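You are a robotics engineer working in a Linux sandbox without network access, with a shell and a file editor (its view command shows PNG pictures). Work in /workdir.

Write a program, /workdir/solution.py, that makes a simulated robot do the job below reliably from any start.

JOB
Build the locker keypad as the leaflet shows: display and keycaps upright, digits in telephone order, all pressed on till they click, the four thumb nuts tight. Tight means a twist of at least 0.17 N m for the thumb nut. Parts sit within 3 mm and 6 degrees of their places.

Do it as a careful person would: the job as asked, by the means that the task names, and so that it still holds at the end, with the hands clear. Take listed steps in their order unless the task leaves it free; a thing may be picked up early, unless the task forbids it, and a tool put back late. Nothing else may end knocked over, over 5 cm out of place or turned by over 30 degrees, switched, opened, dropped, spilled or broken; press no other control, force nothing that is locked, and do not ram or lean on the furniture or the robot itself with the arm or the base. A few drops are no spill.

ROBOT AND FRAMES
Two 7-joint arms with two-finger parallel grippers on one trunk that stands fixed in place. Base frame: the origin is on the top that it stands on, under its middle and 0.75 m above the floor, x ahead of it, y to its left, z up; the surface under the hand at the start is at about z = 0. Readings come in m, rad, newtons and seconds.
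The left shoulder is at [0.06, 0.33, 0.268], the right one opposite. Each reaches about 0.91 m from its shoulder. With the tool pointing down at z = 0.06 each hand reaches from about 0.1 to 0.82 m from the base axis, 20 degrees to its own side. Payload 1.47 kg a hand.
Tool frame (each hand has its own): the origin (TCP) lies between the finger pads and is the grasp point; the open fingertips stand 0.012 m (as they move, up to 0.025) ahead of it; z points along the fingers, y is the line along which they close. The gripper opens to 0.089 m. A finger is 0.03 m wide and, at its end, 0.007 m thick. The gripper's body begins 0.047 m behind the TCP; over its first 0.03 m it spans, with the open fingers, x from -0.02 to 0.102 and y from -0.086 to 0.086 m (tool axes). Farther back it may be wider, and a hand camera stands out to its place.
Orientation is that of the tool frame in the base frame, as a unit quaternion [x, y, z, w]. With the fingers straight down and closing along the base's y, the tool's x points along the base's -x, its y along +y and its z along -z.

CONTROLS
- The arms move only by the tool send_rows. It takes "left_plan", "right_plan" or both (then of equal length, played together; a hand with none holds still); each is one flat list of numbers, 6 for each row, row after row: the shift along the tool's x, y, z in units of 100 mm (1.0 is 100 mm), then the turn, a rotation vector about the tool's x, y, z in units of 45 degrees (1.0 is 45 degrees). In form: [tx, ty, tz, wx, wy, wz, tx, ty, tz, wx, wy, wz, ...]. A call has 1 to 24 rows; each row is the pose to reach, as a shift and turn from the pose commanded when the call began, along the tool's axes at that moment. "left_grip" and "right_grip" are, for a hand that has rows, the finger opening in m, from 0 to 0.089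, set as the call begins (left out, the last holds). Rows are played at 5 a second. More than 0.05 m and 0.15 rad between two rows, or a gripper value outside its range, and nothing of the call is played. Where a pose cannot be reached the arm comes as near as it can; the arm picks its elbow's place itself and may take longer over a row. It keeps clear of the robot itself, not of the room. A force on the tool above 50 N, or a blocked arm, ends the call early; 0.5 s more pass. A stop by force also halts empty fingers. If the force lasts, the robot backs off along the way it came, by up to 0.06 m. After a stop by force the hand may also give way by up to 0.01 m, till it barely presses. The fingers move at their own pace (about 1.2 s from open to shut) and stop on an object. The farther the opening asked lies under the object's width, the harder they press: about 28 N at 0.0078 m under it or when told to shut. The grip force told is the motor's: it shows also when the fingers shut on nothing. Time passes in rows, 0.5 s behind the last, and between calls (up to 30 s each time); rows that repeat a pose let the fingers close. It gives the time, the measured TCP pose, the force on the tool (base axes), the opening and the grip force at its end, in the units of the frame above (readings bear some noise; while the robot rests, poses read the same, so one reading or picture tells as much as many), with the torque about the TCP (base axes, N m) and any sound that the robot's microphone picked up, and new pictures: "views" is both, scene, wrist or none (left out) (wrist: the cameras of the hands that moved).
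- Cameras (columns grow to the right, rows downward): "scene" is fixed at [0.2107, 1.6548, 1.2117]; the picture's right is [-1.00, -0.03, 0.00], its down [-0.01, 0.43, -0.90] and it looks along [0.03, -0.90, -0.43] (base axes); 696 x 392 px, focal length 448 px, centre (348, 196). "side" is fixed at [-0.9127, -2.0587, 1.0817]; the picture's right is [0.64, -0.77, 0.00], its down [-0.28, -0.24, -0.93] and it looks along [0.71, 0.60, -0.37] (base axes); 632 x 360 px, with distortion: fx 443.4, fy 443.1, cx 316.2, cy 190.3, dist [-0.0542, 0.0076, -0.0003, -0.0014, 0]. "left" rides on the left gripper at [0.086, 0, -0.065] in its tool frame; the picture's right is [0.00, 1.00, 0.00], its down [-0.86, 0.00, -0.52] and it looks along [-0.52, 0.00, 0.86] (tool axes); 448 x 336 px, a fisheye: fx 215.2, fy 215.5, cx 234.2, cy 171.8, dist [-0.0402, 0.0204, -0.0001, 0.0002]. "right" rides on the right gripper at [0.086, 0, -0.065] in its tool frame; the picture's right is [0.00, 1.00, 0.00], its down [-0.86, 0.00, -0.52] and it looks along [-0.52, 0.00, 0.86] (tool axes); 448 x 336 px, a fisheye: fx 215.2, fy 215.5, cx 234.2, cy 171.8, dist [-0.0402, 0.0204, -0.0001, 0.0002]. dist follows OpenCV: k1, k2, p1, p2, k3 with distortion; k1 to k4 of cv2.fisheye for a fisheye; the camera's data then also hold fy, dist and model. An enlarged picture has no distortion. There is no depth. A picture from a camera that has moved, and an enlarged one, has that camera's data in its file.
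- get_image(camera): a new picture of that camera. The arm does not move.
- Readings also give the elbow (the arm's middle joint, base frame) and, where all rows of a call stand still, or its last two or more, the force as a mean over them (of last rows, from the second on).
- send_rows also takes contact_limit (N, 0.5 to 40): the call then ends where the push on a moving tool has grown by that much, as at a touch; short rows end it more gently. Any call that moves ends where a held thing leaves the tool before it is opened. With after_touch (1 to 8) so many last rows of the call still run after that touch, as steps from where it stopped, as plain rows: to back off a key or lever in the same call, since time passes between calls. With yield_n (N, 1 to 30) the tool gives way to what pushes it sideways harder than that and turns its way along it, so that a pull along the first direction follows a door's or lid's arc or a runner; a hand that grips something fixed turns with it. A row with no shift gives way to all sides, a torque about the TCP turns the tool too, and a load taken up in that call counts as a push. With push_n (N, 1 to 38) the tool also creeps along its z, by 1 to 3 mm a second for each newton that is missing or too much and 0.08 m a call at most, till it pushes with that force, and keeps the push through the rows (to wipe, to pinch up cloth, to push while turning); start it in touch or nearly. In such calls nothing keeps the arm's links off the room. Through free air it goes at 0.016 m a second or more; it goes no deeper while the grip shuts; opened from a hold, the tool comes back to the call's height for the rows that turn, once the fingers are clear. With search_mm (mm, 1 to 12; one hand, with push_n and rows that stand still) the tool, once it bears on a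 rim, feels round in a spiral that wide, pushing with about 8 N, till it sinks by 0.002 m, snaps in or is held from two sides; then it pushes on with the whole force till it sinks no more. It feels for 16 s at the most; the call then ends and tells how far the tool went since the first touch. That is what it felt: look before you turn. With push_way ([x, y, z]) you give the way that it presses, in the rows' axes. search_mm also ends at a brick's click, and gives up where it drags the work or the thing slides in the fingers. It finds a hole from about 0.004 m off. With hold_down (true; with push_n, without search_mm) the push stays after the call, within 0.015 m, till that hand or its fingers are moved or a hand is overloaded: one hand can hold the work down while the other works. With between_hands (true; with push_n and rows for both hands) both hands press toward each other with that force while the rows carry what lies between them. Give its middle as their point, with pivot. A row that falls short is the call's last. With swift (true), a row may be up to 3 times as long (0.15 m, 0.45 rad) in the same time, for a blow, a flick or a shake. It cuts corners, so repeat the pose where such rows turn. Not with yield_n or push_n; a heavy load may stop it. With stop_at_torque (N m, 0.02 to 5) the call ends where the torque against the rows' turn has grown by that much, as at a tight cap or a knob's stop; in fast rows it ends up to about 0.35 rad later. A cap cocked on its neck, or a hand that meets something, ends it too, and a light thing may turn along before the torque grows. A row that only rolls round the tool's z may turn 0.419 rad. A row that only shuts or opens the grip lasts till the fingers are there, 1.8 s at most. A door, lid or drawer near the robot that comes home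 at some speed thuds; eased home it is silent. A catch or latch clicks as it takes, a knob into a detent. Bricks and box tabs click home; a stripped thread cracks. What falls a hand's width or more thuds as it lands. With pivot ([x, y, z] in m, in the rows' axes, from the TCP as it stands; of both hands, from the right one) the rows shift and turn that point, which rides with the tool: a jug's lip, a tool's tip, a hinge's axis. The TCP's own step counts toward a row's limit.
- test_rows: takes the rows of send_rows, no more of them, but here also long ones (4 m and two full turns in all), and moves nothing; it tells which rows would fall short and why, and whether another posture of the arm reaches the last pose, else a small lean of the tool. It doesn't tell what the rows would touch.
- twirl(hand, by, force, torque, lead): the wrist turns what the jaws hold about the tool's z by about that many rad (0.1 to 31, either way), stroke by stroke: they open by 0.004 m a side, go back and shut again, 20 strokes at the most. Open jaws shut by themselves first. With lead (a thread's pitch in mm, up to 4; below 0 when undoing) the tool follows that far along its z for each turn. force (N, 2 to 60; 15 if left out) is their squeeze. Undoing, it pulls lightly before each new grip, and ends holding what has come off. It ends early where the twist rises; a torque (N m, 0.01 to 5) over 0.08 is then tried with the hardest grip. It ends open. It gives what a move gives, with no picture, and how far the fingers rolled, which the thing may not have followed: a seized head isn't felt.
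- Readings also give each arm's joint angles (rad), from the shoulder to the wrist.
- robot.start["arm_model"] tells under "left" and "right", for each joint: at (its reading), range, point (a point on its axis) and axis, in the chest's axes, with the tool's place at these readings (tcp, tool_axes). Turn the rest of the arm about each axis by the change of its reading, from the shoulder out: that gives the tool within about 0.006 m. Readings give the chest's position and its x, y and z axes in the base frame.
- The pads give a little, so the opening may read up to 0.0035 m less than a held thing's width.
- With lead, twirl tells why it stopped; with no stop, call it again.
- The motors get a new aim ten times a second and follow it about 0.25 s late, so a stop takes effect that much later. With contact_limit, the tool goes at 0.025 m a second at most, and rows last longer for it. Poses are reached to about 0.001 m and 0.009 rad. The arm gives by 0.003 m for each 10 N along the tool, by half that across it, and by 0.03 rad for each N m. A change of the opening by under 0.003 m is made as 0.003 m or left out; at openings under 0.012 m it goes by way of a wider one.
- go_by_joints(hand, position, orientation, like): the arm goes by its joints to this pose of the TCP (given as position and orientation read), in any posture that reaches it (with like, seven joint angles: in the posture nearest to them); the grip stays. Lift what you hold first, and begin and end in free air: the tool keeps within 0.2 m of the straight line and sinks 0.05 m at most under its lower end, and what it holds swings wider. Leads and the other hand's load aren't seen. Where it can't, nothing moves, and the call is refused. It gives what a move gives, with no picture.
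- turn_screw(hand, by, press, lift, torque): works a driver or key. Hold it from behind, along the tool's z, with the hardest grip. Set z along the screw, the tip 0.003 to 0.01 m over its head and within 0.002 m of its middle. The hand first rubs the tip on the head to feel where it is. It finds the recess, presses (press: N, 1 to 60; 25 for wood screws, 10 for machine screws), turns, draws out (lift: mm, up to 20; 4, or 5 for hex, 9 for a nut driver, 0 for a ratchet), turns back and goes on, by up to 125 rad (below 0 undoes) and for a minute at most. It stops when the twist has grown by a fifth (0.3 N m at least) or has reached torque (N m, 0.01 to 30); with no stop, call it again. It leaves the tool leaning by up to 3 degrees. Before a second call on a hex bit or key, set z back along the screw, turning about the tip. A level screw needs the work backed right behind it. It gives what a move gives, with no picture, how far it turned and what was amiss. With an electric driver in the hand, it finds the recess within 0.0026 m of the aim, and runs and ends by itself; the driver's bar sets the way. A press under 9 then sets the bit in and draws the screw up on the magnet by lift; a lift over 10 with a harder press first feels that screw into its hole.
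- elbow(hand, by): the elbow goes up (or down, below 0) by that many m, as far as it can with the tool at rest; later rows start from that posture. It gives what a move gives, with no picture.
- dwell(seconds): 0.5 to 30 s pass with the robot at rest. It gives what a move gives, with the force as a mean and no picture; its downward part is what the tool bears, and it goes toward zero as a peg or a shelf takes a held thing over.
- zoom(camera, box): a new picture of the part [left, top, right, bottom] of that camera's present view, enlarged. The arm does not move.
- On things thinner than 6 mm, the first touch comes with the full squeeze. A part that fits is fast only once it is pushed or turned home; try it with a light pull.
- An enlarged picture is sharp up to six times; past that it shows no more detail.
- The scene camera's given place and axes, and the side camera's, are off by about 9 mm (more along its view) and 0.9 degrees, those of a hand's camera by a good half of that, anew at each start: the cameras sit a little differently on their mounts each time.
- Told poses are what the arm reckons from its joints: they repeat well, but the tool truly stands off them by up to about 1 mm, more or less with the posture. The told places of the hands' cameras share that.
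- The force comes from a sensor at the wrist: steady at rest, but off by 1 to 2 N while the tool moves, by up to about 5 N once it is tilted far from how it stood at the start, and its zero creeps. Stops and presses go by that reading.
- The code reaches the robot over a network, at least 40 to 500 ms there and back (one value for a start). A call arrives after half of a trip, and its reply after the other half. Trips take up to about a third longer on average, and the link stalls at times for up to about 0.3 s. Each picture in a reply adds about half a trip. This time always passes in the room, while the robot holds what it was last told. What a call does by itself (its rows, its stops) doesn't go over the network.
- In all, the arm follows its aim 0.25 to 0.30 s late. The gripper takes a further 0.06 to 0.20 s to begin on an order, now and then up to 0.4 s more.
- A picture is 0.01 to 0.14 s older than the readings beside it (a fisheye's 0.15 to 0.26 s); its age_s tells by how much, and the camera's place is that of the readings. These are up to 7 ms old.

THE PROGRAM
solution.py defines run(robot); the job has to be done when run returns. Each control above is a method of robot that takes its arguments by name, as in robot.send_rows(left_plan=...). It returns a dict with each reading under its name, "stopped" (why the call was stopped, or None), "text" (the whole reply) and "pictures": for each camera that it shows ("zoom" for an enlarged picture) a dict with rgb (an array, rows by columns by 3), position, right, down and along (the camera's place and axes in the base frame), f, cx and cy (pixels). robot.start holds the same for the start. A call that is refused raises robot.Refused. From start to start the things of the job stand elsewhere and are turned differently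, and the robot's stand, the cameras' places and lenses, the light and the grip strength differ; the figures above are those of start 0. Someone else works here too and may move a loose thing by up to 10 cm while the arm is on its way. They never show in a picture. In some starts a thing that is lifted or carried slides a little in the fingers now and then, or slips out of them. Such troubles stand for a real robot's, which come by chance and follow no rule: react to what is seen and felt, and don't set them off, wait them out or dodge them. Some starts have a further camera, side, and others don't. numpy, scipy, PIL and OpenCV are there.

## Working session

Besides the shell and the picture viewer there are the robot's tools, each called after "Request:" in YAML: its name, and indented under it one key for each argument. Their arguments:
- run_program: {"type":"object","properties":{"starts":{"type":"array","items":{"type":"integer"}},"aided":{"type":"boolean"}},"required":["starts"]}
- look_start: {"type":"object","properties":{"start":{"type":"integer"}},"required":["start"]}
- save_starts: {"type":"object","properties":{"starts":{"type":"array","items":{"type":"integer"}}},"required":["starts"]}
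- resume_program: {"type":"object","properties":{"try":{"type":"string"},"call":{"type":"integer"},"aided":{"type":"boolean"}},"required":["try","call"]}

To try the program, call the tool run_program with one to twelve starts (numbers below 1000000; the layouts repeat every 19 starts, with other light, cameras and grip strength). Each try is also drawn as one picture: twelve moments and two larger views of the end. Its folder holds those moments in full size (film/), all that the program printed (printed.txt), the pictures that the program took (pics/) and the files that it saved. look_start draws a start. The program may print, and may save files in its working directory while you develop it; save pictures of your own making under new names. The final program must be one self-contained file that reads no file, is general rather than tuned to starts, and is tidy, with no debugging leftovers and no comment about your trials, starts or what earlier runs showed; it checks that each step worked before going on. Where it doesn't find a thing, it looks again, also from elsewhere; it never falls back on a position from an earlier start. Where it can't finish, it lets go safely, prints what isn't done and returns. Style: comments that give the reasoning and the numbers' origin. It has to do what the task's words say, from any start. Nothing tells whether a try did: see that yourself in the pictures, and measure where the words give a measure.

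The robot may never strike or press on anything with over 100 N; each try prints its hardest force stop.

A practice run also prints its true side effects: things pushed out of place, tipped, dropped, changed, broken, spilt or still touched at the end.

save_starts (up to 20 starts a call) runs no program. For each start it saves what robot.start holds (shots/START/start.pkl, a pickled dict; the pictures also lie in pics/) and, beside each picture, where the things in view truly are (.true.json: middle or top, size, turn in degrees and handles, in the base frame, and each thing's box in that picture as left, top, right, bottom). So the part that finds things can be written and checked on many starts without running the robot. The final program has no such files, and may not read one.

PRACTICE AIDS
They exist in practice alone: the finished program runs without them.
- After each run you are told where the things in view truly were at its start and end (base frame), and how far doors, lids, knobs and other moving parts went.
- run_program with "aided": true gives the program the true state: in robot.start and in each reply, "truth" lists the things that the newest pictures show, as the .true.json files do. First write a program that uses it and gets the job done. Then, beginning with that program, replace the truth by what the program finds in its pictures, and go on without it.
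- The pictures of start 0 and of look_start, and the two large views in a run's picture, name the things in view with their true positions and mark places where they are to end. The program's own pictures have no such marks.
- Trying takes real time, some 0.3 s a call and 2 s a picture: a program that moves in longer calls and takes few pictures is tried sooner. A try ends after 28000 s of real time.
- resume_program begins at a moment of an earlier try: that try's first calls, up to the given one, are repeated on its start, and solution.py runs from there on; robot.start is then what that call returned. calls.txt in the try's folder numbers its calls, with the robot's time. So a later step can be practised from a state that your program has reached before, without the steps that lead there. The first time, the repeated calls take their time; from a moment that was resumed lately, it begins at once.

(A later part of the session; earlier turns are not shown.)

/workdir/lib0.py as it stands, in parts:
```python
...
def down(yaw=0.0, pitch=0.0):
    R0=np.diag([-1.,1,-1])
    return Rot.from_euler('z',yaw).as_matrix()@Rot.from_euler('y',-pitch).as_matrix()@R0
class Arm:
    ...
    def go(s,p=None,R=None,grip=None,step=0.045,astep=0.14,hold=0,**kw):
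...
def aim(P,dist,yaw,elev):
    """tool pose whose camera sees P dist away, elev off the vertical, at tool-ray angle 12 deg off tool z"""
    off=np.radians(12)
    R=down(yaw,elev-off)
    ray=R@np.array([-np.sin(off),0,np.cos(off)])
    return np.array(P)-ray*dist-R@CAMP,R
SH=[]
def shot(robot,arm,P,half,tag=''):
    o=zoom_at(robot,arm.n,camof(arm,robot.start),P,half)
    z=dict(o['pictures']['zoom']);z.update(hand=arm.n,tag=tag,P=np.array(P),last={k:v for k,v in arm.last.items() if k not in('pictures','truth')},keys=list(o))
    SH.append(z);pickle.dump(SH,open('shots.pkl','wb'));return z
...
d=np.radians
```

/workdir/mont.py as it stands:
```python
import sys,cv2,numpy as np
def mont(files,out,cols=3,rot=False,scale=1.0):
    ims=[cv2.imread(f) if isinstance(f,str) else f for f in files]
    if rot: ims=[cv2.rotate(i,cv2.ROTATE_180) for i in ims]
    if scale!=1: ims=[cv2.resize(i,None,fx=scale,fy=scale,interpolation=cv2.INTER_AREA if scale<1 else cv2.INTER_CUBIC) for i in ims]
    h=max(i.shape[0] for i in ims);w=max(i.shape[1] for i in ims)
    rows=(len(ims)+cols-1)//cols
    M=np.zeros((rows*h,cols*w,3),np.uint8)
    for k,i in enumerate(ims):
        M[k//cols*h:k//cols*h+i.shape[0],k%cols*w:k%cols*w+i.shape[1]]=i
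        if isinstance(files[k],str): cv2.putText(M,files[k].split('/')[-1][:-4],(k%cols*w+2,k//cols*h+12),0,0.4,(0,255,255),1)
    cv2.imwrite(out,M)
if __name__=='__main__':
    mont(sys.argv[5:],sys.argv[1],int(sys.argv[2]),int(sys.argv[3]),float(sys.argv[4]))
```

```bash
cd /workdir; grep -v ^stopped runs/005_start7/printed.txt | cut -c1-170 | head -14; cd runs/005_start7/pics;  python3 ../../../mont.py ../../../v/a.png 4 0 1 $(ls *.png | tail -n +5)
```

```text
 t 5.9 right [0.2797, -0.3907, 0.0452] [-0.001, 1.0, 0.0, -0.001] F [0.48, 0.21, -0.22] M [-0.05, 0.04, 0.0] open 0.0888 gf 0.0 stop None {}
touch t 7.9 right [0.2796, -0.3908, 0.0402] [-0.001, 1.0, 0.001, -0.001] F [0.3, 0.0, 0.1] M [0.0, 0.03, 0.0] open 0.0888 gf 0.2 stop stopped in row 5 (right hand): the f
 t 10.0 right [0.2808, -0.3896, 0.0454] [-0.001, 1.0, 0.001, 0.0] F [-0.91, -0.79, 2.0] M [0.04, -0.01, -0.01] open 0.06 gf 0.1 stop None {}
touch t 13.0 right [0.2802, -0.3899, 0.0331] [-0.001, 1.0, 0.0, -0.001] F [0.0, 0.2, 0.8] M [-0.05, -0.01, -0.01] open 0.06 gf 0.0 stop stopped in row 10 (right hand): th
 t 15.1 right [0.2801, -0.3897, 0.0453] [0.003, 1.0, 0.0, 0.004] F [0.05, 0.14, -0.02] M [-0.02, 0.05, -0.01] open 0.04 gf 0.0 stop None {}
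touch t 17.7 right [0.2804, -0.3895, 0.0362] [0.003, 1.0, 0.0, 0.004] F [0.3, 0.1, 0.6] M [0.0, 0.01, 0.0] open 0.04 gf 0.4 stop stopped in row 8 (right hand): the force 
 t 19.8 right [0.2796, -0.3904, 0.0451] [-0.001, 1.0, 0.0, -0.001] F [0.01, 0.12, 0.08] M [-0.04, 0.0, -0.01] open 0.0281 gf 0.0 stop None {}
touch t 22.2 right [0.2795, -0.3903, 0.0372] [-0.001, 1.0, 0.0, -0.001] F [-0.1, -0.2, 0.2] M [0.03, -0.02, 0.0] open 0.0281 gf 0.1 stop stopped in row 7 (right hand): th
 t 24.4 right [0.2798, -0.3905, 0.0445] [-0.001, 1.0, 0.0, -0.001] F [0.25, 0.12, 0.04] M [-0.04, 0.03, -0.01] open 0.0161 gf 0.1 stop None {}
touch t 26.7 right [0.2797, -0.3904, 0.0373] [-0.001, 1.0, 0.0, -0.001] F [0.1, 0.1, 0.4] M [-0.02, 0.02, 0.0] open 0.0161 gf 0.0 stop stopped in row 7 (right hand): the 
 t 28.9 right [0.2809, -0.3894, 0.0444] [-0.001, 1.0, 0.0, -0.001] F [-0.03, 0.31, 0.0] M [-0.05, 0.0, 0.0] open 0.0 gf 22.8 stop None {}
touch t 31.4 right [0.2809, -0.3893, 0.0365] [-0.001, 1.0, 0.0, -0.001] F [0.3, 0.3, 0.5] M [-0.02, 0.02, 0.0] open 0.0 gf 22.0 stop stopped in row 8 (right hand): the fo
grip t 39.0 right [0.4138, -0.326, 0.0391] [0.2, 0.98, 0.0, 0.002] F [0.21, 0.05, 0.08] M [-0.02, 0.06, 0.0] open 0.0281 gf 28.2 stop None {}
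lift t 41.0 right [0.4135, -0.3256, 0.1502] [0.2, 0.98, 0.0, 0.002] F [-0.39, -0.07, 0.37] M [0.01, 0.03, 0.0] open 0.0281 gf 27.5 stop None {}
```

View /workdir/v/a.png

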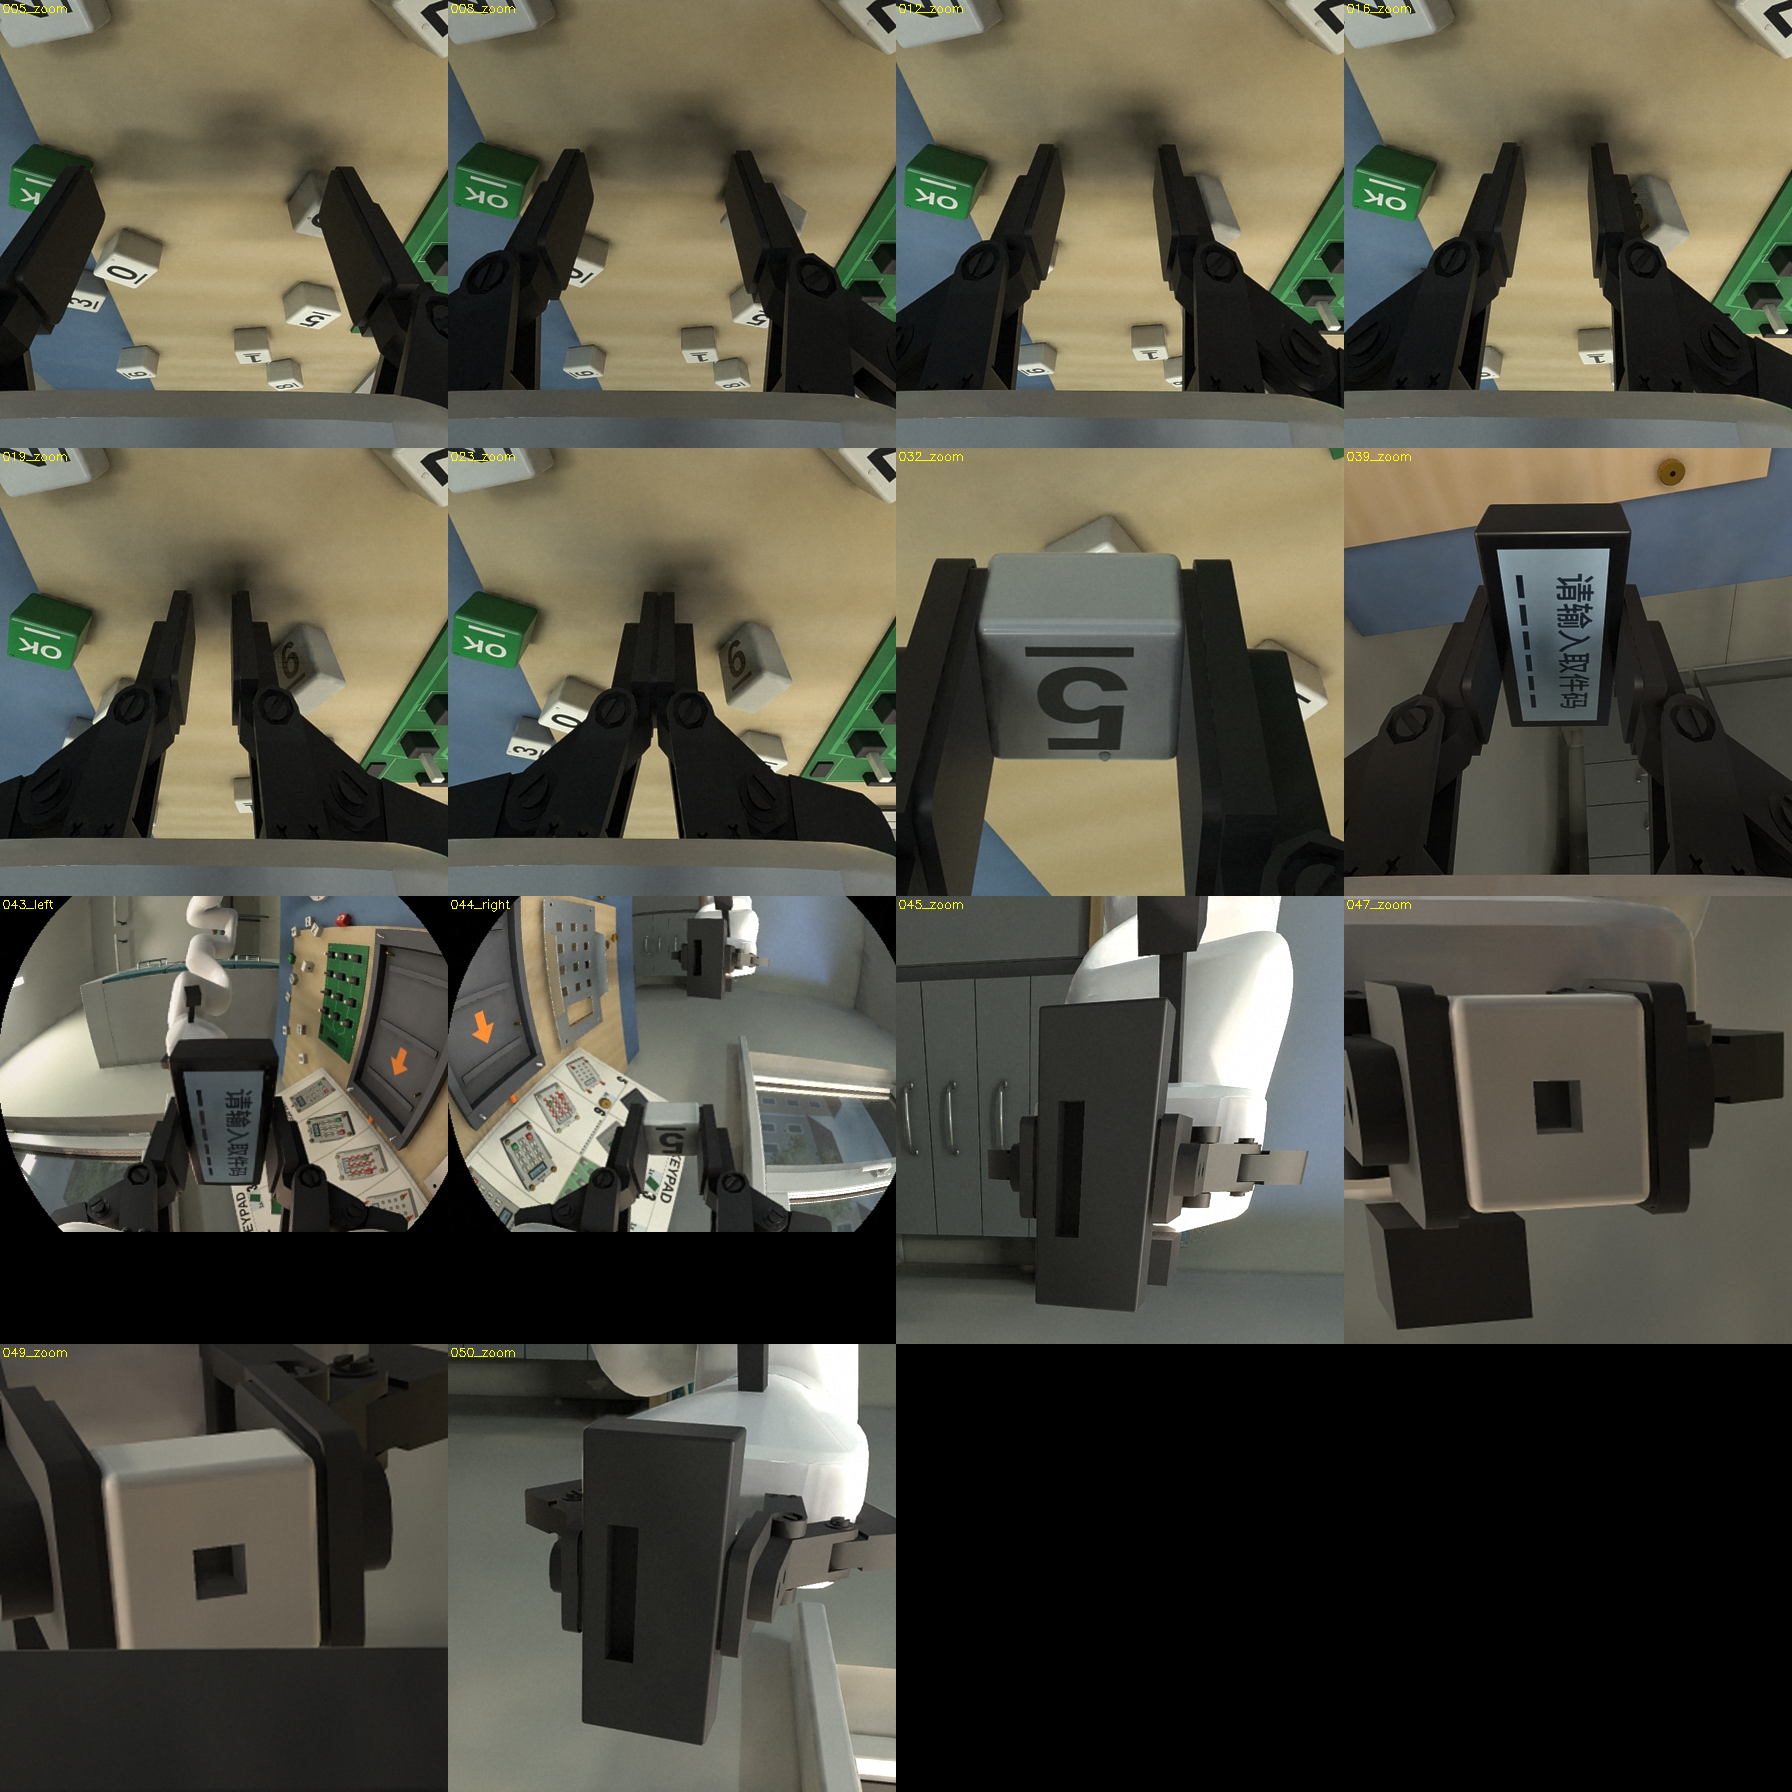

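```bash
cd /workdir; cp lib0.py solution.py
cat >> solution.py <<'E'
import time
def rows(arm,poses):
    return [float(x) for p,R in poses for x in np.r_[arm.R.T@(np.array(p)-arm.p)*10,Rot.from_matrix(arm.R.T@R).as_rotvec()/(np.pi/4)]]
def run(robot):
    L=Arm(robot,'left');R=Arm(robot,'right')
    L.go([0.35,0.33,0.25],down(d(150),0));R.go([0.3,-0.6,0.25],down(0,0))
    print(L.last['text'])
    for P in ([0.175,0.354],[0.16,0.33],[0.162,0.41],[0.162,0.221],[0.16,0.5],[0.2,0.33],[0.23,0.33]):
        for yaw in (90,135,180,225,270):
            t=time.time()
            o=robot.test_rows(left_plan=rows(L,[([.3,P[1],.15],down(d(yaw))),(P+[0.1],down(d(yaw))),(P+[0.027],down(d(yaw)))]))
            print(P,yaw,round(time.time()-t,2),o['text'])
    print(o)
E
```

```text
(no output)
```

Request:
run_program:
  starts: [7]
  aided: true

```text
start 7: the program ran to its end; ended at 14 s after 37 calls; force stops 0; side effects: none; picture: runs/006_start7/film.png
truly, at the start (base frame, m): grey keypad housing middle [0.37, -0.02, 0.032], turned -90.0 degrees; green circuit board middle [0.36, -0.21, 0.025], turned -90.0 degrees; front plate middle [0.37, 0.215, 0.035], turned -90.0 degrees; display middle [0.404, 0.376, 0.021], turned 80.0 degrees; thumb nut middle [0.301, 0.403, 0.02], turned -160.0 degrees; thumb nut middle [0.322, 0.349, 0.02], turned 109.0 degrees; thumb nut middle [0.162, 0.221, 0.008], turned -110.0 degrees; thumb nut middle [0.175, 0.354, 0.008], turned -17.0 degrees; one keycap middle [0.489, -0.361, 0.02], turned -79.0 degrees; two keycap middle [0.179, -0.377, 0.008], turned 95.0 degrees; three keycap middle [0.422, -0.489, 0.008], turned 154.0 degrees; four keycap middle [0.207, -0.44, 0.02], turned -169.0 degrees; five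 keycap middle [0.414, -0.325, 0.02], turned -113.0 degrees; six keycap middle [0.307, -0.335, 0.02], turned 162.0 degrees; seven keycap middle [0.207, -0.32, 0.02], turned -127.0 degrees; eight keycap middle [0.566, -0.325, 0.02], turned -151.0 degrees
truly, at the end (base frame, m): grey keypad housing middle [0.37, -0.02, 0.032], turned -90.0 degrees; green circuit board middle [0.36, -0.21, 0.025], turned -90.0 degrees; front plate middle [0.37, 0.215, 0.035], turned -90.0 degrees; display middle [0.404, 0.376, 0.021], turned 80.0 degrees; thumb nut middle [0.301, 0.403, 0.02], turned -160.0 degrees; thumb nut middle [0.322, 0.349, 0.02], turned 109.0 degrees; thumb nut middle [0.162, 0.221, 0.008], turned -110.0 degrees; thumb nut middle [0.175, 0.354, 0.008], turned -17.0 degrees; one keycap middle [0.489, -0.361, 0.02], turned -79.0 degrees; two keycap middle [0.179, -0.377, 0.008], turned 95.0 degrees; three keycap middle [0.422, -0.489, 0.008], turned 154.0 degrees; four keycap middle [0.207, -0.44, 0.02], turned -169.0 degrees; five keycap middle [0.414, -0.325, 0.02], turned -113.0 degrees; six keycap middle [0.307, -0.335, 0.02], turned 162.0 degrees; seven keycap middle [0.207, -0.32, 0.02], turned -127.0 degrees; eight keycap middle [0.566, -0.325, 0.02], turned -151.0 degrees
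he last pose)', 'left hand would fall short': 'row 3 (row 3: joint 4 at its end (1 is at the shoulder); short by 0.013 m and 0.0 rad; another posture of the arm reaches the last pose)', 'truth': [{'name': 'grey keypad housing', 'centre': [0.37, -0.02, 0.032], 'size': [0.17, 0.316, 0.04], 'yaw': -90.0, 'tilt': 0, 'foot_top_z': [0.012, 0.052]}, {'name': 'green circuit board', 'centre': [0.36, -0.21, 0.025], 'size': [0.136, 0.24, 0.026], 'yaw': -90.0, 'tilt': 0, 'foot_top_z': [0.012, 0.038]}, {'name': 'front plate', 'centre': [0.37, 0.215, 0.035], 'size': [0.17, 0.3, 0.03], 'yaw': -90.0, 'tilt': 0, 'foot_top_z': [0.02, 0.05]}, {'name': 'display', 'centre': [0.404, 0.376, 0.021], 'size': [0.09, 0.04, 0.018], 'yaw': 80.0, 'tilt': 0, 'foot_top_z': [0.012, 0.03]}, {'name': 'thumb nut', 'centre': [0.301, 0.403, 0.02], 'size': [0.025, 0.024, 0.015], 'yaw': -160.0, 'tilt': 0, 'foot_top_z': [0.012, 0.027]}, {'name': 'thumb nut', 'centre': [0.322, 0.349, 0.02], 'size': [0.025, 0.024, 0.015], 'yaw': 109.0, 'tilt': 0, 'foot_top_z': [0.012, 0.027]}, {'name': 'thumb nut', 'centre': [0.162, 0.221, 0.008], 'size': [0.025, 0.024, 0.015], 'yaw': -110.0, 'tilt': 0, 'foot_top_z': [0.0, 0.015]}, {'name': 'thumb nut', 'centre': [0.175, 0.354, 0.008], 'size': [0.025, 0.024, 0.015], 'yaw': -17.0, 'tilt': 0, 'foot_top_z': [0.0, 0.015]}, {'name': 'one keycap', 'centre': [0.489, -0.361, 0.02], 'size': [0.028, 0.028, 0.017], 'yaw': -79.0, 'tilt': 0, 'foot_top_z': [0.012, 0.029]}, {'name': 'two keycap', 'centre': [0.179, -0.377, 0.008], 'size': [0.028, 0.028, 0.017], 'yaw': 95.0, 'tilt': 0, 'foot_top_z': [0.0, 0.017]}, {'name': 'three keycap', 'centre': [0.422, -0.489, 0.008], 'size': [0.028, 0.028, 0.017], 'yaw': 154.0, 'tilt': 0, 'foot_top_z': [0.0, 0.017]}, {'name': 'four keycap', 'centre': [0.207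, -0.44, 0.02], 'size': [0.028, 0.028, 0.017], 'yaw': -169.0, 'tilt': 0, 'foot_top_z': [0.012, 0.029]}, {'name': 'five keycap', 'centre': [0.414, -0.325, 0.02], 'size': [0.028, 0.028, 0.017], 'yaw': -113.0, 'tilt': 0, 'foot_top_z': [0.012, 0.029]}, {'name': 'six keycap', 'centre': [0.307, -0.335, 0.02], 'size': [0.028, 0.028, 0.017], 'yaw': 162.0, 'tilt': 0, 'foot_top_z': [0.012, 0.029]}, {'name': 'seven keycap', 'centre': [0.207, -0.32, 0.02], 'size': [0.028, 0.028, 0.017], 'yaw': -127.0, 'tilt': 0, 'foot_top_z': [0.012, 0.029]}, {'name': 'eight keycap', 'centre': [0.566, -0.325, 0.02], 'size': [0.028, 0.028, 0.017], 'yaw': -151.0, 'tilt': 0, 'foot_top_z': [0.012, 0.029]}], 'pictures': {}}
```

```bash
cd /workdir; head -n -1 runs/006_start7/printed.txt | sed 's/(1 is at the shoulder)//g; s/left hand would fall short//; s/another posture of the arm reaches the last pose/OTHER/g' | cut -c1-260
```

```text
t: 4.5
left_position: [0.35, 0.3302, 0.2498]
left_orientation: [0.966, -0.259, 0.0, 0.003]
left_wrist_force: [0.1, -0.2, 0.0]
left_moment: [0.04, 0.03, 0.0]
left_opening: 0.0888
left_grip_force: 0.0
left_joint angles: [0.033, -0.649, -0.033, 2.546, -0.014, 1.244, -0.511]
left_elbow: [-0.0752, 0.3359, 0.533]
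right_position: [0.4001, -0.3385, 0.3009]
right_orientation: [-0.001, 1.0, 0.001, -0.001]
right_wrist_force: [0.1, 0.1, 0.0]
right_moment: [-0.01, 0.01, -0.01]
right_opening: 0.0888
right_grip_force: 0.0
right_joint angles: [1.15, -0.819, -0.822, 2.241, -0.564, 1.536, -2.606]
right_elbow: [0.0179, -0.519, 0.4941]
left joints allow a turn about the tool's z of: [3.84, -4.887]
chest position: [-0.0, 0.0001, 0.268]
chest axes: [[1.0, 0.0, 0.0], [0.0, 1.0, 0.0], [0.0, 0.0, 1.0]]
head pan, tilt: [-0.155, 1.058]
[0.175, 0.354] 90 1.31 : row 2, 3 (row 2: the arm would meet the robot's body; short by 0.041 m and 0.0 rad; no clear posture reaches the last pose from here)
[0.175, 0.354] 135 0.6 : row 2, 3 (row 2: joint 2, 4 at its end ; short by 0.019 m and 0.0 rad; no clear posture reaches the last pose from here)
[0.175, 0.354] 180 0.6 : row 2, 3 (row 2: joint 2, 4 at its end ; short by 0.019 m and 0.0 rad; no clear posture reaches the last pose from here; it does with the tool turned by [-0.192, 0.192, 0.0] rad about the base axes)
[0.175, 0.354] 225 0.77 : row 2, 3 (row 2: joint 2, 4 at its end ; short by 0.019 m and 0.0 rad; no clear posture reaches the last pose from here; it does with the tool turned by [0.192, 0.192, 0.0] rad about the base axes)
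[0.175, 0.354] 270 0.99 : row 2, 3 (row 2: the arm would meet the robot's body; short by 0.049 m and 0.0 rad; no clear posture reaches the last pose from here)
[0.16, 0.33] 90 0.75 : row 2, 3 (row 2: the arm would meet the robot's body; short by 0.061 m and 0.0 rad; no clear posture reaches the last pose from here)
[0.16, 0.33] 135 0.6 : row 2, 3 (row 2: joint 2, 4 at its end ; short by 0.033 m and 0.0 rad; no clear posture reaches the last pose from here)
[0.16, 0.33] 180 0.64 : row 2, 3 (row 2: joint 2, 4 at its end ; short by 0.033 m and 0.0 rad; no clear posture reaches the last pose from here; it does with the tool turned by [-0.367, 0.367, 0.0] rad about the base axes)
[0.16, 0.33] 225 0.8 : row 2, 3 (row 2: joint 2, 4 at its end ; short by 0.033 m and 0.0 rad; no clear posture reaches the last pose from here)
[0.16, 0.33] 270 0.98 : row 2, 3 (row 2: the arm would meet the robot's body; short by 0.062 m and 0.0 rad; no clear posture reaches the last pose from here)
[0.162, 0.41] 90 0.72 : row 2, 3 (row 2: joint 2, 4 at its end ; short by 0.01 m and 0.0 rad; no clear posture reaches the last pose from here; it does with the tool turned by [-0.262, 0.0, 0.0] rad about the base axes)
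[0.162, 0.41] 135 0.68 : row 2, 3 (row 2: the arm would meet the robot's body; short by 0.031 m and 0.0 rad; no clear posture reaches the last pose from here)
[0.162, 0.41] 180 0.58 : row 2, 3 (row 2: joint 2, 4 at its end ; short by 0.01 m and 0.0 rad; OTHER)
[0.162, 0.41] 225 0.76 : row 2, 3 (row 2: joint 2, 4 at its end ; short by 0.01 m and 0.0 rad; OTHER)
[0.162, 0.41] 270 0.95 : row 2, 3 (row 2: joint 2, 4 at its end ; short by 0.01 m and 0.0 rad; OTHER)
[0.162, 0.221] 90 0.73 : row 3 (row 3: joint 2, 4 at its end ; short by 0.06 m and 0.0 rad; OTHER)
[0.162, 0.221] 135 0.67 : row 3 (row 3: joint 2, 4 at its end ; short by 0.06 m and 0.0 rad; OTHER)
[0.162, 0.221] 180 0.65 : row 3 (row 3: joint 2, 4 at its end ; short by 0.06 m and 0.0 rad; OTHER)
[0.162, 0.221] 225 0.79 : row 2, 3 (row 2: the arm would meet the robot's body; short by 0.005 m and 0.0 rad; no clear posture reaches the last pose from here; it does with the tool turned by [0.192, 0.192, 0.0] rad about the base axes)
[0.162, 0.221] 270 0.93 : row 2, 3 (row 2: joint 4, 7 at its end ; short by 0.005 m and 0.0 rad; OTHER)
[0.16, 0.5] 90 0.3 every row is in reach
[0.16, 0.5] 135 0.31 every row is in reach
[0.16, 0.5] 180 0.32 every row is in reach
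[0.16, 0.5] 225 0.33 every row is in reach
[0.16, 0.5] 270 0.38 every row is in reach
[0.2, 0.33] 90 0.76 : row 2, 3 (row 2: the arm would meet the robot's body; short by 0.017 m and 0.0 rad; no clear posture reaches the last pose from here; it does with the tool turned by [0.0, 0.524, 0.0] rad about the base axes)
[0.2, 0.33] 135 0.55 : row 3 (row 3: joint 2, 4 at its end ; short by 0.072 m and 0.0 rad; OTHER)
[0.2, 0.33] 180 0.6 : row 3 (row 3: joint 2, 4 at its end ; short by 0.072 m and 0.0 rad; OTHER)
[0.2, 0.33] 225 1.27 : row 3 (row 3: joint 2, 4 at its end ; short by 0.072 m and 0.0 rad; OTHER)
[0.2, 0.33] 270 0.94 : row 2, 3 (row 2: the arm would meet the robot's body; short by 0.031 m and 0.0 rad; no clear posture reaches the last pose from here; it does with the tool turned by [0.0, 0.524, 0.0] rad about the base axes)
[0.23, 0.33] 90 0.66 : row 3 (row 3: joint 4 at its end ; short by 0.013 m and 0.0 rad; OTHER)
[0.23, 0.33] 135 0.56 : row 3 (row 3: joint 4 at its end ; short by 0.013 m and 0.0 rad; OTHER)
[0.23, 0.33] 180 0.59 : row 3 (row 3: joint 4 at its end ; short by 0.013 m and 0.0 rad; OTHER)
[0.23, 0.33] 225 0.76 : row 3 (row 3: joint 4 at its end ; short by 0.013 m and 0.0 rad; OTHER)
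[0.23, 0.33] 270 0.92 : row 3 (row 3: joint 4 at its end ; short by 0.013 m and 0.0 rad; OTHER)
```

```bash
cd /workdir; cp lib0.py solution.py
cat >> solution.py <<'E'
import time,re
def rows(arm,poses):
    return [float(x) for p,R in poses for x in np.r_[arm.R.T@(np.array(p)-arm.p)*10,Rot.from_matrix(arm.R.T@R).as_rotvec()/(np.pi/4)]]
def run(robot):
    L=Arm(robot,'left');R=Arm(robot,'right')
    L.go([0.4,0.5,0.3],down(d(90),0));L.go([0.15,0.8,0.3],down(d(170),0));R.go([0.35,0.1,0.2],down(d(-90),0))
    print(R.last['text'])
    robot.get_image(camera='scene');robot.get_image(camera='side')
    for P in ([0.175,0.354],[0.16,0.33],[0.162,0.41],[0.162,0.221],[0.16,0.5],[0.2,0.33],[0.16,0.55]):
        for yaw in (45,0,-45,-90,-135,-180,-225,-270):
            t=time.time()
            o=robot.test_rows(right_plan=rows(R,[([.3,0.2,.15],down(d(yaw/2-45))),([.3,P[1],.15],down(d(yaw))),(P+[0.1],down(d(yaw))),(P+[0.027],down(d(yaw)))]))
            print(P,yaw,round(time.time()-t,2),o['text'])
    o=R.go([0.3,0.354,0.15],down(d(-180)))
    o=R.go([0.175,0.354,0.08],down(d(-180)))
    print(o['text'])
    robot.get_image(camera='scene');robot.get_image(camera='side');robot.get_image(camera='right')
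E
```

```text
(no output)
```

Request:
run_program:
  starts: [7]

```text
start 7: the program ran to its end; ended at 27 s after 66 calls; force stops 0; side effects: none; picture: runs/007_start7/film.png
truly, at the start (base frame, m): grey keypad housing middle [0.37, -0.02, 0.032], turned -90.0 degrees; green circuit board middle [0.36, -0.21, 0.025], turned -90.0 degrees; front plate middle [0.37, 0.215, 0.035], turned -90.0 degrees; display middle [0.404, 0.376, 0.021], turned 80.0 degrees; thumb nut middle [0.301, 0.403, 0.02], turned -160.0 degrees; thumb nut middle [0.322, 0.349, 0.02], turned 109.0 degrees; thumb nut middle [0.162, 0.221, 0.008], turned -110.0 degrees; thumb nut middle [0.175, 0.354, 0.008], turned -17.0 degrees; one keycap middle [0.489, -0.361, 0.02], turned -79.0 degrees; two keycap middle [0.179, -0.377, 0.008], turned 95.0 degrees; three keycap middle [0.422, -0.489, 0.008], turned 154.0 degrees; four keycap middle [0.207, -0.44, 0.02], turned -169.0 degrees; five keycap middle [0.414, -0.325, 0.02], turned -113.0 degrees; six keycap middle [0.307, -0.335, 0.02], turned 162.0 degrees; seven keycap middle [0.207, -0.32, 0.02], turned -127.0 degrees; eight keycap middle [0.566, -0.325, 0.02], turned -151.0 degrees
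truly, at the end (base frame, m): grey keypad housing middle [0.37, -0.02, 0.032], turned -90.0 degrees; green circuit board middle [0.36, -0.21, 0.025], turned -90.0 degrees; front plate middle [0.37, 0.215, 0.035], turned -90.0 degrees; display middle [0.404, 0.376, 0.021], turned 80.0 degrees; thumb nut middle [0.301, 0.403, 0.02], turned -160.0 degrees; thumb nut middle [0.322, 0.349, 0.02], turned 109.0 degrees; thumb nut middle [0.162, 0.221, 0.008], turned -110.0 degrees; thumb nut middle [0.175, 0.354, 0.008], turned -17.0 degrees; one keycap middle [0.489, -0.361, 0.02], turned -79.0 degrees; two keycap middle [0.179, -0.377, 0.008], turned 95.0 degrees; three keycap middle [0.422, -0.489, 0.008], turned 154.0 degrees; four keycap middle [0.207, -0.44, 0.02], turned -169.0 degrees; five keycap middle [0.414, -0.325, 0.02], turned -113.0 degrees; six keycap middle [0.307, -0.335, 0.02], turned 162.0 degrees; seven keycap middle [0.207, -0.32, 0.02], turned -127.0 degrees; eight keycap middle [0.566, -0.325, 0.02], turned -151.0 degrees
uld fall short: row 3, 4 (row 3: the arm would meet the other arm; short by 0.025 m and 0.0 rad; no clear posture reaches the last pose from here)
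[0.16, 0.55] 45 0.89 right hand would fall short: row 2, 3, 4 (row 2: the arm is stretched; short by 0.209 m and 0.698 rad; no clear posture reaches the last pose from here)
[0.16, 0.55] 0 0.78 right hand would fall short: row 2, 3, 4 (row 2: the arm is stretched; short by 0.21 m and 0.471 rad; no clear posture reaches the last pose from here)
[0.16, 0.55] -45 0.84 right hand would fall short: row 2, 3, 4 (row 2: the arm is stretched; short by 0.21 m and 0.244 rad; no clear posture reaches the last pose from here)
[0.16, 0.55] -90 0.77 right hand would fall short: row 2, 3, 4 (row 2: the arm is stretched; short by 0.21 m and 0.0 rad; no clear posture reaches the last pose from here)
[0.16, 0.55] -135 0.78 right hand would fall short: row 2, 3, 4 (row 2: the arm is stretched; short by 0.21 m and 0.244 rad; no clear posture reaches the last pose from here)
[0.16, 0.55] -180 0.75 right hand would fall short: row 2, 3, 4 (row 2: the arm is stretched; short by 0.21 m and 0.471 rad; no clear posture reaches the last pose from here)
[0.16, 0.55] -225 1.39 right hand would fall short: row 2, 3, 4 (row 2: the arm is stretched; short by 0.209 m and 0.698 rad; no clear posture reaches the last pose from here)
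[0.16, 0.55] -270 0.99 right hand would fall short: row 2, 3, 4 (row 2: the arm is stretched; short by 0.21 m and 0.942 rad; no clear posture reaches the last pose from here)
t: 26.3
left_position: [0.1499, 0.7987, 0.2988]
left_orientation: [0.996, -0.088, 0.002, 0.001]
left_wrist_force: [0.3, 0.1, 0.0]
left_moment: [-0.01, 0.04, -0.01]
left_opening: 0.0888
left_grip_force: 0.1
left_joint angles: [-0.325, -0.012, -1.052, 1.845, -0.007, 1.304, -1.552]
left_elbow: [0.0671, 0.3801, 0.561]
right_position: [0.2089, 0.3296, 0.0994]
right_orientation: [0.999, 0.045, 0.001, 0.001]
right_wrist_force: [0.2, 0.4, 0.0]
right_moment: [-0.05, 0.04, 0.0]
right_opening: 0.0888
right_grip_force: 0.1
right_joint angles: [1.101, 0.906, 0.422, 1.127, -0.36, 1.178, 1.428]
right_elbow: [0.1582, -0.0881, 0.4109]
right hand out of reach, approached as far as the arm can: row 4 (row 4: the arm would meet the other arm; short by 0.036 m and 0.0 rad)
right joints allow a turn about the tool's z of: [0.0, -1.047]
chest position: [-0.0, 0.0001, 0.268]
chest axes: [[1.0, 0.0, 0.0], [0.0, 1.0, 0.0], [0.0, 0.0, 1.0]]
head pan, tilt: [-0.155, 1.058]
```

```bash
cd /workdir; cat runs/007_start7/printed.txt | sed 's/(1 is at the shoulder)//g; s/right hand would fall short//; s/another posture of the arm reaches the last pose/OTHER/g; s/no clear posture reaches the last pose from here/NONE/' | cut -c1-200
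```

```text
t: 9.9
left_position: [0.1498, 0.7988, 0.2988]
left_orientation: [0.996, -0.088, 0.002, 0.0]
left_wrist_force: [0.2, -0.2, -0.1]
left_moment: [0.03, 0.03, 0.0]
left_opening: 0.0888
left_grip_force: 0.0
left_joint angles: [-0.325, -0.014, -1.052, 1.845, -0.009, 1.304, -1.552]
left_elbow: [0.0661, 0.3801, 0.561]
right_position: [0.3506, 0.1002, 0.1996]
right_orientation: [0.708, 0.706, -0.002, 0.0]
right_wrist_force: [0.7, 0.3, 0.1]
right_moment: [-0.05, 0.09, 0.0]
right_opening: 0.0888
right_grip_force: 0.0
right_joint angles: [1.304, 0.202, -0.353, 1.887, 0.082, 1.07, -0.649]
right_elbow: [0.1059, -0.2311, 0.545]
right joints allow a turn about the tool's z of: [4.189, -2.443]
chest position: [-0.0, 0.0001, 0.268]
chest axes: [[1.0, 0.0, 0.0], [0.0, 1.0, 0.0], [0.0, 0.0, 1.0]]
head pan, tilt: [-0.155, 1.058]
[0.175, 0.354] 45 1.2 : row 2, 3, 4 (row 2: the arm is stretched; short by 0.013 m and 0.087 rad; NONE; it does with the tool turned by [0.367, 0.367, 0.0] rad about the base axes)
[0.175, 0.354] 0 0.88 : row 2, 3, 4 (row 2: the arm is stretched; short by 0.014 m and 0.07 rad; NONE)
[0.175, 0.354] -45 0.91 : row 2, 3, 4 (row 2: the arm is stretched; short by 0.014 m and 0.035 rad; NONE)
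[0.175, 0.354] -90 0.98 : row 2, 3, 4 (row 2: the arm is stretched; short by 0.014 m and 0.0 rad; NONE)
[0.175, 0.354] -135 0.9 : row 2, 3, 4 (row 2: the arm is stretched; short by 0.014 m and 0.035 rad; NONE; it does with the tool turned by [0.192, 0.192, 0.0] rad about the base axes)
[0.175, 0.354] -180 0.9 : row 2, 3, 4 (row 2: the arm is stretched; short by 0.014 m and 0.07 rad; NONE; it does with the tool turned by [0.192, 0.192, 0.0] rad about the base axes)
[0.175, 0.354] -225 1.15 : row 2, 3, 4 (row 2: the arm is stretched; short by 0.013 m and 0.087 rad; NONE)
[0.175, 0.354] -270 1.36 : row 2, 3, 4 (row 2: the arm is stretched; short by 0.014 m and 0.14 rad; NONE)
[0.16, 0.33] 45 1.11 : row 3, 4 (row 3: the arm would meet the other arm; short by 0.037 m and 0.0 rad; NONE)
[0.16, 0.33] 0 0.83 : row 3, 4 (row 3: the arm would meet the other arm; short by 0.079 m and 0.0 rad; NONE)
[0.16, 0.33] -45 0.87 : row 3, 4 (row 3: the arm would meet the other arm; short by 0.037 m and 0.0 rad; NONE)
[0.16, 0.33] -90 0.86 : row 3, 4 (row 3: the arm would meet the robot's body; short by 0.062 m and 0.0 rad; NONE)
[0.16, 0.33] -135 0.82 : row 3, 4 (row 3: the arm would meet the other arm; short by 0.037 m and 0.0 rad; NONE)
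[0.16, 0.33] -180 0.81 : row 3, 4 (row 3: the arm would meet the other arm; short by 0.037 m and 0.0 rad; NONE; it does with the tool turned by [0.367, 0.367, 0.0] rad about the base axes)
[0.16, 0.33] -225 1.11 : row 3, 4 (row 3: the arm would meet the other arm; short by 0.05 m and 0.0 rad; NONE)
[0.16, 0.33] -270 1.33 : row 3, 4 (row 3: the arm would meet the other arm; short by 0.062 m and 0.0 rad; NONE)
[0.162, 0.41] 45 1.1 : row 2, 3, 4 (row 2: the arm is stretched; short by 0.07 m and 0.384 rad; NONE)
[0.162, 0.41] 0 0.93 : row 2, 3, 4 (row 2: the arm is stretched; short by 0.07 m and 0.262 rad; NONE)
[0.162, 0.41] -45 0.89 : row 2, 3, 4 (row 2: the arm is stretched; short by 0.069 m and 0.122 rad; NONE)
[0.162, 0.41] -90 0.89 : row 2, 3, 4 (row 2: the arm is stretched; short by 0.07 m and 0.0 rad; NONE)
[0.162, 0.41] -135 0.89 : row 2, 3, 4 (row 2: the arm is stretched; short by 0.07 m and 0.122 rad; NONE)
[0.162, 0.41] -180 0.88 : row 2, 3, 4 (row 2: the arm is stretched; short by 0.07 m and 0.262 rad; NONE)
[0.162, 0.41] -225 1.02 : row 2, 3, 4 (row 2: the arm is stretched; short by 0.07 m and 0.384 rad; NONE)
[0.162, 0.41] -270 1.18 : row 2, 3, 4 (row 2: the arm is stretched; short by 0.07 m and 0.524 rad; NONE)
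[0.162, 0.221] 45 1.12 : row 3, 4 (row 3: the arm would meet the other arm; short by 0.015 m and 0.0 rad; NONE; it does with the tool turned by [0.0, 0.262, 0.0] rad about the base axes)
[0.162, 0.221] 0 1.31 : row 3, 4 (row 3: the arm would meet the other arm; short by 0.017 m and 0.0 rad; NONE; it does with the tool turned by [-0.192, 0.192, 0.0] rad about the base axes)
[0.162, 0.221] -45 0.8 : row 3, 4 (row 3: the arm would meet the other arm; short by 0.034 m and 0.0 rad; NONE; it does with the tool turned by [0.0, 0.524, 0.0] rad about the base axes)
[0.162, 0.221] -90 0.71 : row 3, 4 (row 3: the arm would meet the other arm; short by 0.028 m and 0.0 rad; NONE; it does with the tool turned by [0.0, 0.262, 0.0] rad about the base axes)
[0.162, 0.221] -135 0.75 : row 3, 4 (row 3: the arm would meet the other arm; short by 0.021 m and 0.0 rad; NONE; it does with the tool turned by [0.192, 0.192, 0.0] rad about the base axes)
[0.162, 0.221] -180 0.85 : row 3, 4 (row 3: the arm would meet the other arm; short by 0.024 m and 0.0 rad; NONE; it does with the tool turned by [0.262, 0.0, 0.0] rad about the base axes)
[0.162, 0.221] -225 1.15 : row 3, 4 (row 3: the arm would meet the other arm; short by 0.028 m and 0.0 rad; NONE; it does with the tool turned by [-0.192, 0.192, 0.0] rad about the base axes)
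[0.162, 0.221] -270 1.33 : row 3, 4 (row 3: the arm would meet the other arm; short by 0.032 m and 0.0 rad; NONE; it does with the tool turned by [-0.192, 0.192, 0.0] rad about the base axes)
[0.16, 0.5] 45 2.2 : row 2, 3, 4 (row 2: the arm is stretched; short by 0.16 m and 0.628 rad; NONE)
[0.16, 0.5] 0 0.77 : row 2, 3, 4 (row 2: the arm is stretched; short by 0.16 m and 0.401 rad; NONE)
[0.16, 0.5] -45 0.79 : row 2, 3, 4 (row 2: the arm is stretched; short by 0.16 m and 0.209 rad; NONE)
[0.16, 0.5] -90 0.78 : row 2, 3, 4 (row 2: the arm is stretched; short by 0.16 m and 0.0 rad; NONE)
[0.16, 0.5] -135 0.78 : row 2, 3, 4 (row 2: the arm is stretched; short by 0.16 m and 0.209 rad; NONE)
[0.16, 0.5] -180 0.75 : row 2, 3, 4 (row 2: the arm is stretched; short by 0.16 m and 0.401 rad; NONE)
[0.16, 0.5] -225 0.9 : row 2, 3, 4 (row 2: the arm is stretched; short by 0.16 m and 0.628 rad; NONE)
[0.16, 0.5] -270 0.99 : row 2, 3, 4 (row 2: the arm is stretched; short by 0.16 m and 0.838 rad; NONE)
[0.2, 0.33] 45 1.0 every row is in reach
[0.2, 0.33] 0 0.82 : row 3, 4 (row 3: the arm would meet the other arm; short by 0.042 m and 0.0 rad; NONE; it does with the tool turned by [0.367, 0.367, 0.0] rad about the base axes)
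[0.2, 0.33] -45 0.74 every row is in reach
[0.2, 0.33] -90 0.8 : row 3, 4 (row 3: the arm would meet the robot's body; short by 0.025 m and 0.0 rad; NONE)
[0.2, 0.33] -135 0.7 every row is in reach
[0.2, 0.33] -180 0.72 every row is in reach
[0.2, 0.33] -225 0.97 every row is in reach
[0.2, 0.33] -270 1.25 : row 3, 4 (row 3: the arm would meet the other arm; short by 0.025 m and 0.0 rad; NONE)
[0.16, 0.55] 45 0.89 : row 2, 3, 4 (row 2: the arm is stretched; short by 0.209 m and 0.698 rad; NONE)
[0.16, 0.55] 0 0.78 : row 2, 3, 4 (row 2: the arm is stretched; short by 0.21 m and 0.471 rad; NONE)
[0.16, 0.55] -45 0.84 : row 2, 3, 4 (row 2: the arm is stretched; short by 0.21 m and 0.244 rad; NONE)
[0.16, 0.55] -90 0.77 : row 2, 3, 4 (row 2: the arm is stretched; short by 0.21 m and 0.0 rad; NONE)
[0.16, 0.55] -135 0.78 : row 2, 3, 4 (row 2: the arm is stretched; short by 0.21 m and 0.244 rad; NONE)
[0.16, 0.55] -180 0.75 : row 2, 3, 4 (row 2: the arm is stretched; short by 0.21 m and 0.471 rad; NONE)
[0.16, 0.55] -225 1.39 : row 2, 3, 4 (row 2: the arm is stretched; short by 0.209 m and 0.698 rad; NONE)
[0.16, 0.55] -270 0.99 : row 2, 3, 4 (row 2: the arm is stretched; short by 0.21 m and 0.942 rad; NONE)
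t: 26.3
left_position: [0.1499, 0.7987, 0.2988]
left_orientation: [0.996, -0.088, 0.002, 0.001]
left_wrist_force: [0.3, 0.1, 0.0]
left_moment: [-0.01, 0.04, -0.01]
left_opening: 0.0888
left_grip_force: 0.1
left_joint angles: [-0.325, -0.012, -1.052, 1.845, -0.007, 1.304, -1.552]
left_elbow: [0.0671, 0.3801, 0.561]
right_position: [0.2089, 0.3296, 0.0994]
right_orientation: [0.999, 0.045, 0.001, 0.001]
right_wrist_force: [0.2, 0.4, 0.0]
right_moment: [-0.05, 0.04, 0.0]
right_opening: 0.0888
right_grip_force: 0.1
right_joint angles: [1.101, 0.906, 0.422, 1.127, -0.36, 1.178, 1.428]
right_elbow: [0.1582, -0.0881, 0.4109]
right hand out of reach, approached as far as the arm can: row 4 (row 4: the arm would meet the other arm; short by 0.036 m and 0.0 rad)
right joints allow a turn about the tool's z of: [0.0, -1.047]
chest position: [-0.0, 0.0001, 0.268]
chest axes: [[1.0, 0.0, 0.0], [0.0, 1.0, 0.0], [0.0, 0.0, 1.0]]
head pan, tilt: [-0.155, 1.058]
```

View /workdir/runs/007_start7/film.png

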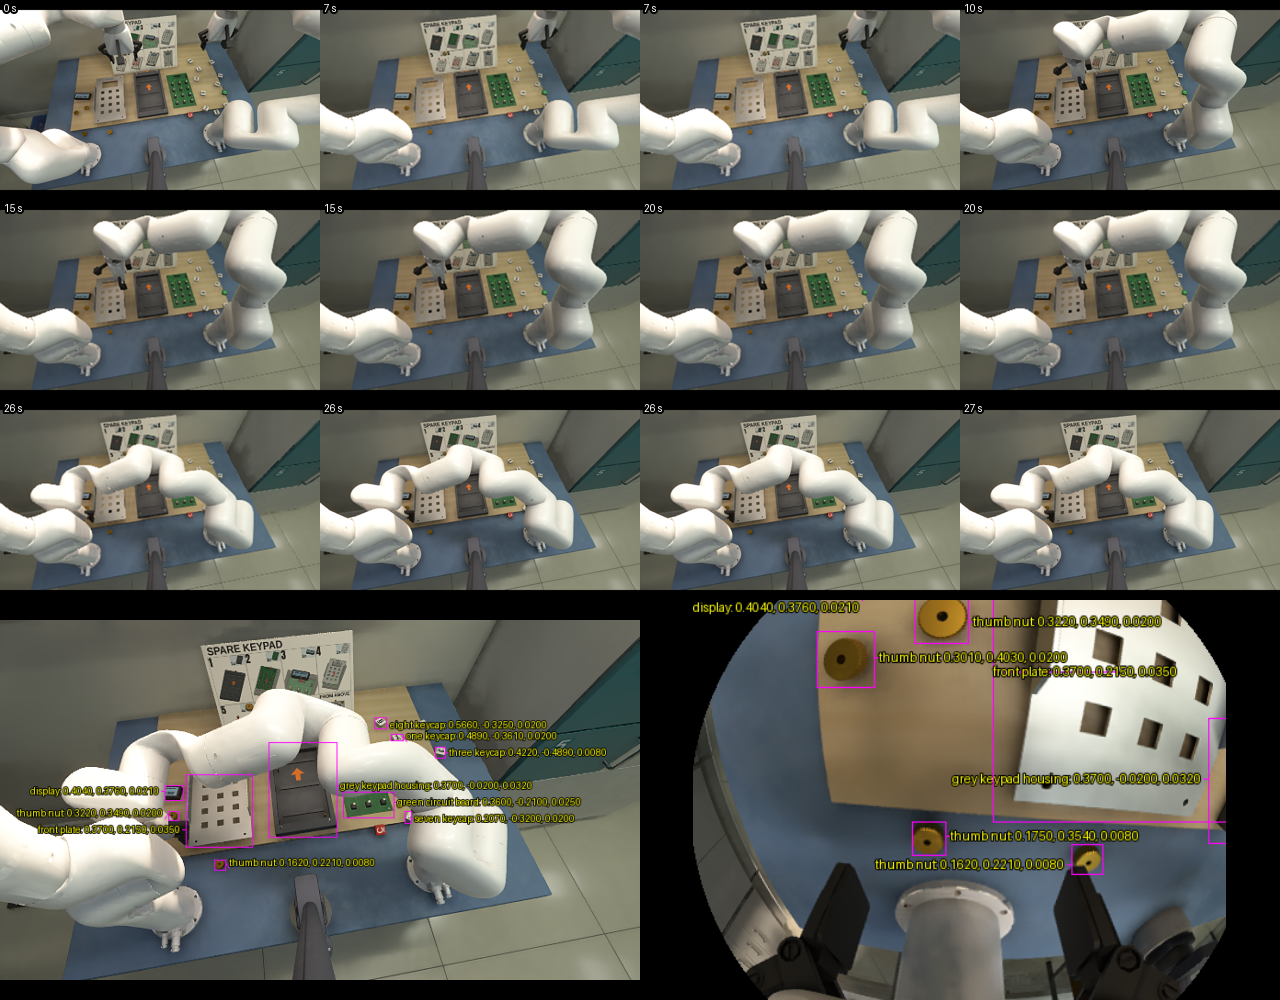

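```bash
cd /workdir; cp lib0.py solution.py
cat >> solution.py <<'E'
import time,re
def rows(arm,poses):
    return [float(x) for p,R in poses for x in np.r_[arm.R.T@(np.array(p)-arm.p)*10,Rot.from_matrix(arm.R.T@R).as_rotvec()/(np.pi/4)]]
def run(robot):
    L=Arm(robot,'left');R=Arm(robot,'right')
    # gripper shape
    L.go([0.35,0.25,0.3],down(d(60),0));L.go([0.35,0.25,0.25],down(d(90),0),grip=0.036)
    p,Rr=aim([0.35,0.25,0.30],0.33,d(0),0)
    Rr=Rot.from_euler('x',d(78)).as_matrix()@down(d(90),0)
    R.go([0.35,-0.1,0.2],down(d(-45),0));R.go([0.35,-0.1,0.2],down(d(-90),0))
    R.go([0.35,-0.08,0.4],Rot.from_euler('x',d(90)).as_matrix()@down(d(-90),0),hold=2)
    print(R.last['text'])
    for yaw in (90,180,270):
        L.go(R=down(d(yaw),0),hold=2);R.go(hold=1)
        shot(robot,R,[0.35,0.25,0.33],0.14,'grip');SH[-1]['L']=(L.p,L.R)
        shot(robot,R,[0.35,0.25,0.27],0.07,'grip');SH[-1]['L']=(L.p,L.R)
    pickle.dump(SH,open('shots.pkl','wb'))
    R.go([0.35,-0.35,0.3],down(d(-90),0))
    L.go(R=down(d(180),0))
    for yaws,sg in (((135,157,180,202,225),1),((45,22,0,-22),-1),((315,338,360),-1)):
      L.go([0.36,0.33,0.2],down(d(90 if yaws[0]==45 else 180 if yaws[0]==135 else 180),0))
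      if yaws[0]==315:L.go(R=down(d(270),0))
      for P in ([0.175,0.33],[0.162,0.41],[0.162,0.25],[0.2,0.33]):
        for yaw in yaws:
            s=''
            for th in ((15,22,30) if sg>0 else (30,45,60)):
                Rt=down(d(yaw),sg*d(th));p=np.array(P+[0.027])
                o=robot.test_rows(left_plan=rows(L,[([.36,P[1],.2],down(d(yaw))),(p-Rt[:,2]*0.08+[0.05,0,0.05],Rt),(p+[0,0,0.06],Rt),(p,Rt)]))
                t=o['text'];m=re.search(r'short: row ([\d, ]+) \(row \d: (.*?); short by ([\d.]+) m and ([\d.]+)',t)
                s+=' | %d %s'%(th,'OK' if not m else (m.group(1)+' '+m.group(2).replace('the arm would meet ','').replace(' at its end (1 is at the shoulder)','')+' '+m.group(3)+' '+m.group(4)+(' OTHER' if 'another' in t else '')))
            print(P,yaw,s)
E
```

```text
(no output)
```

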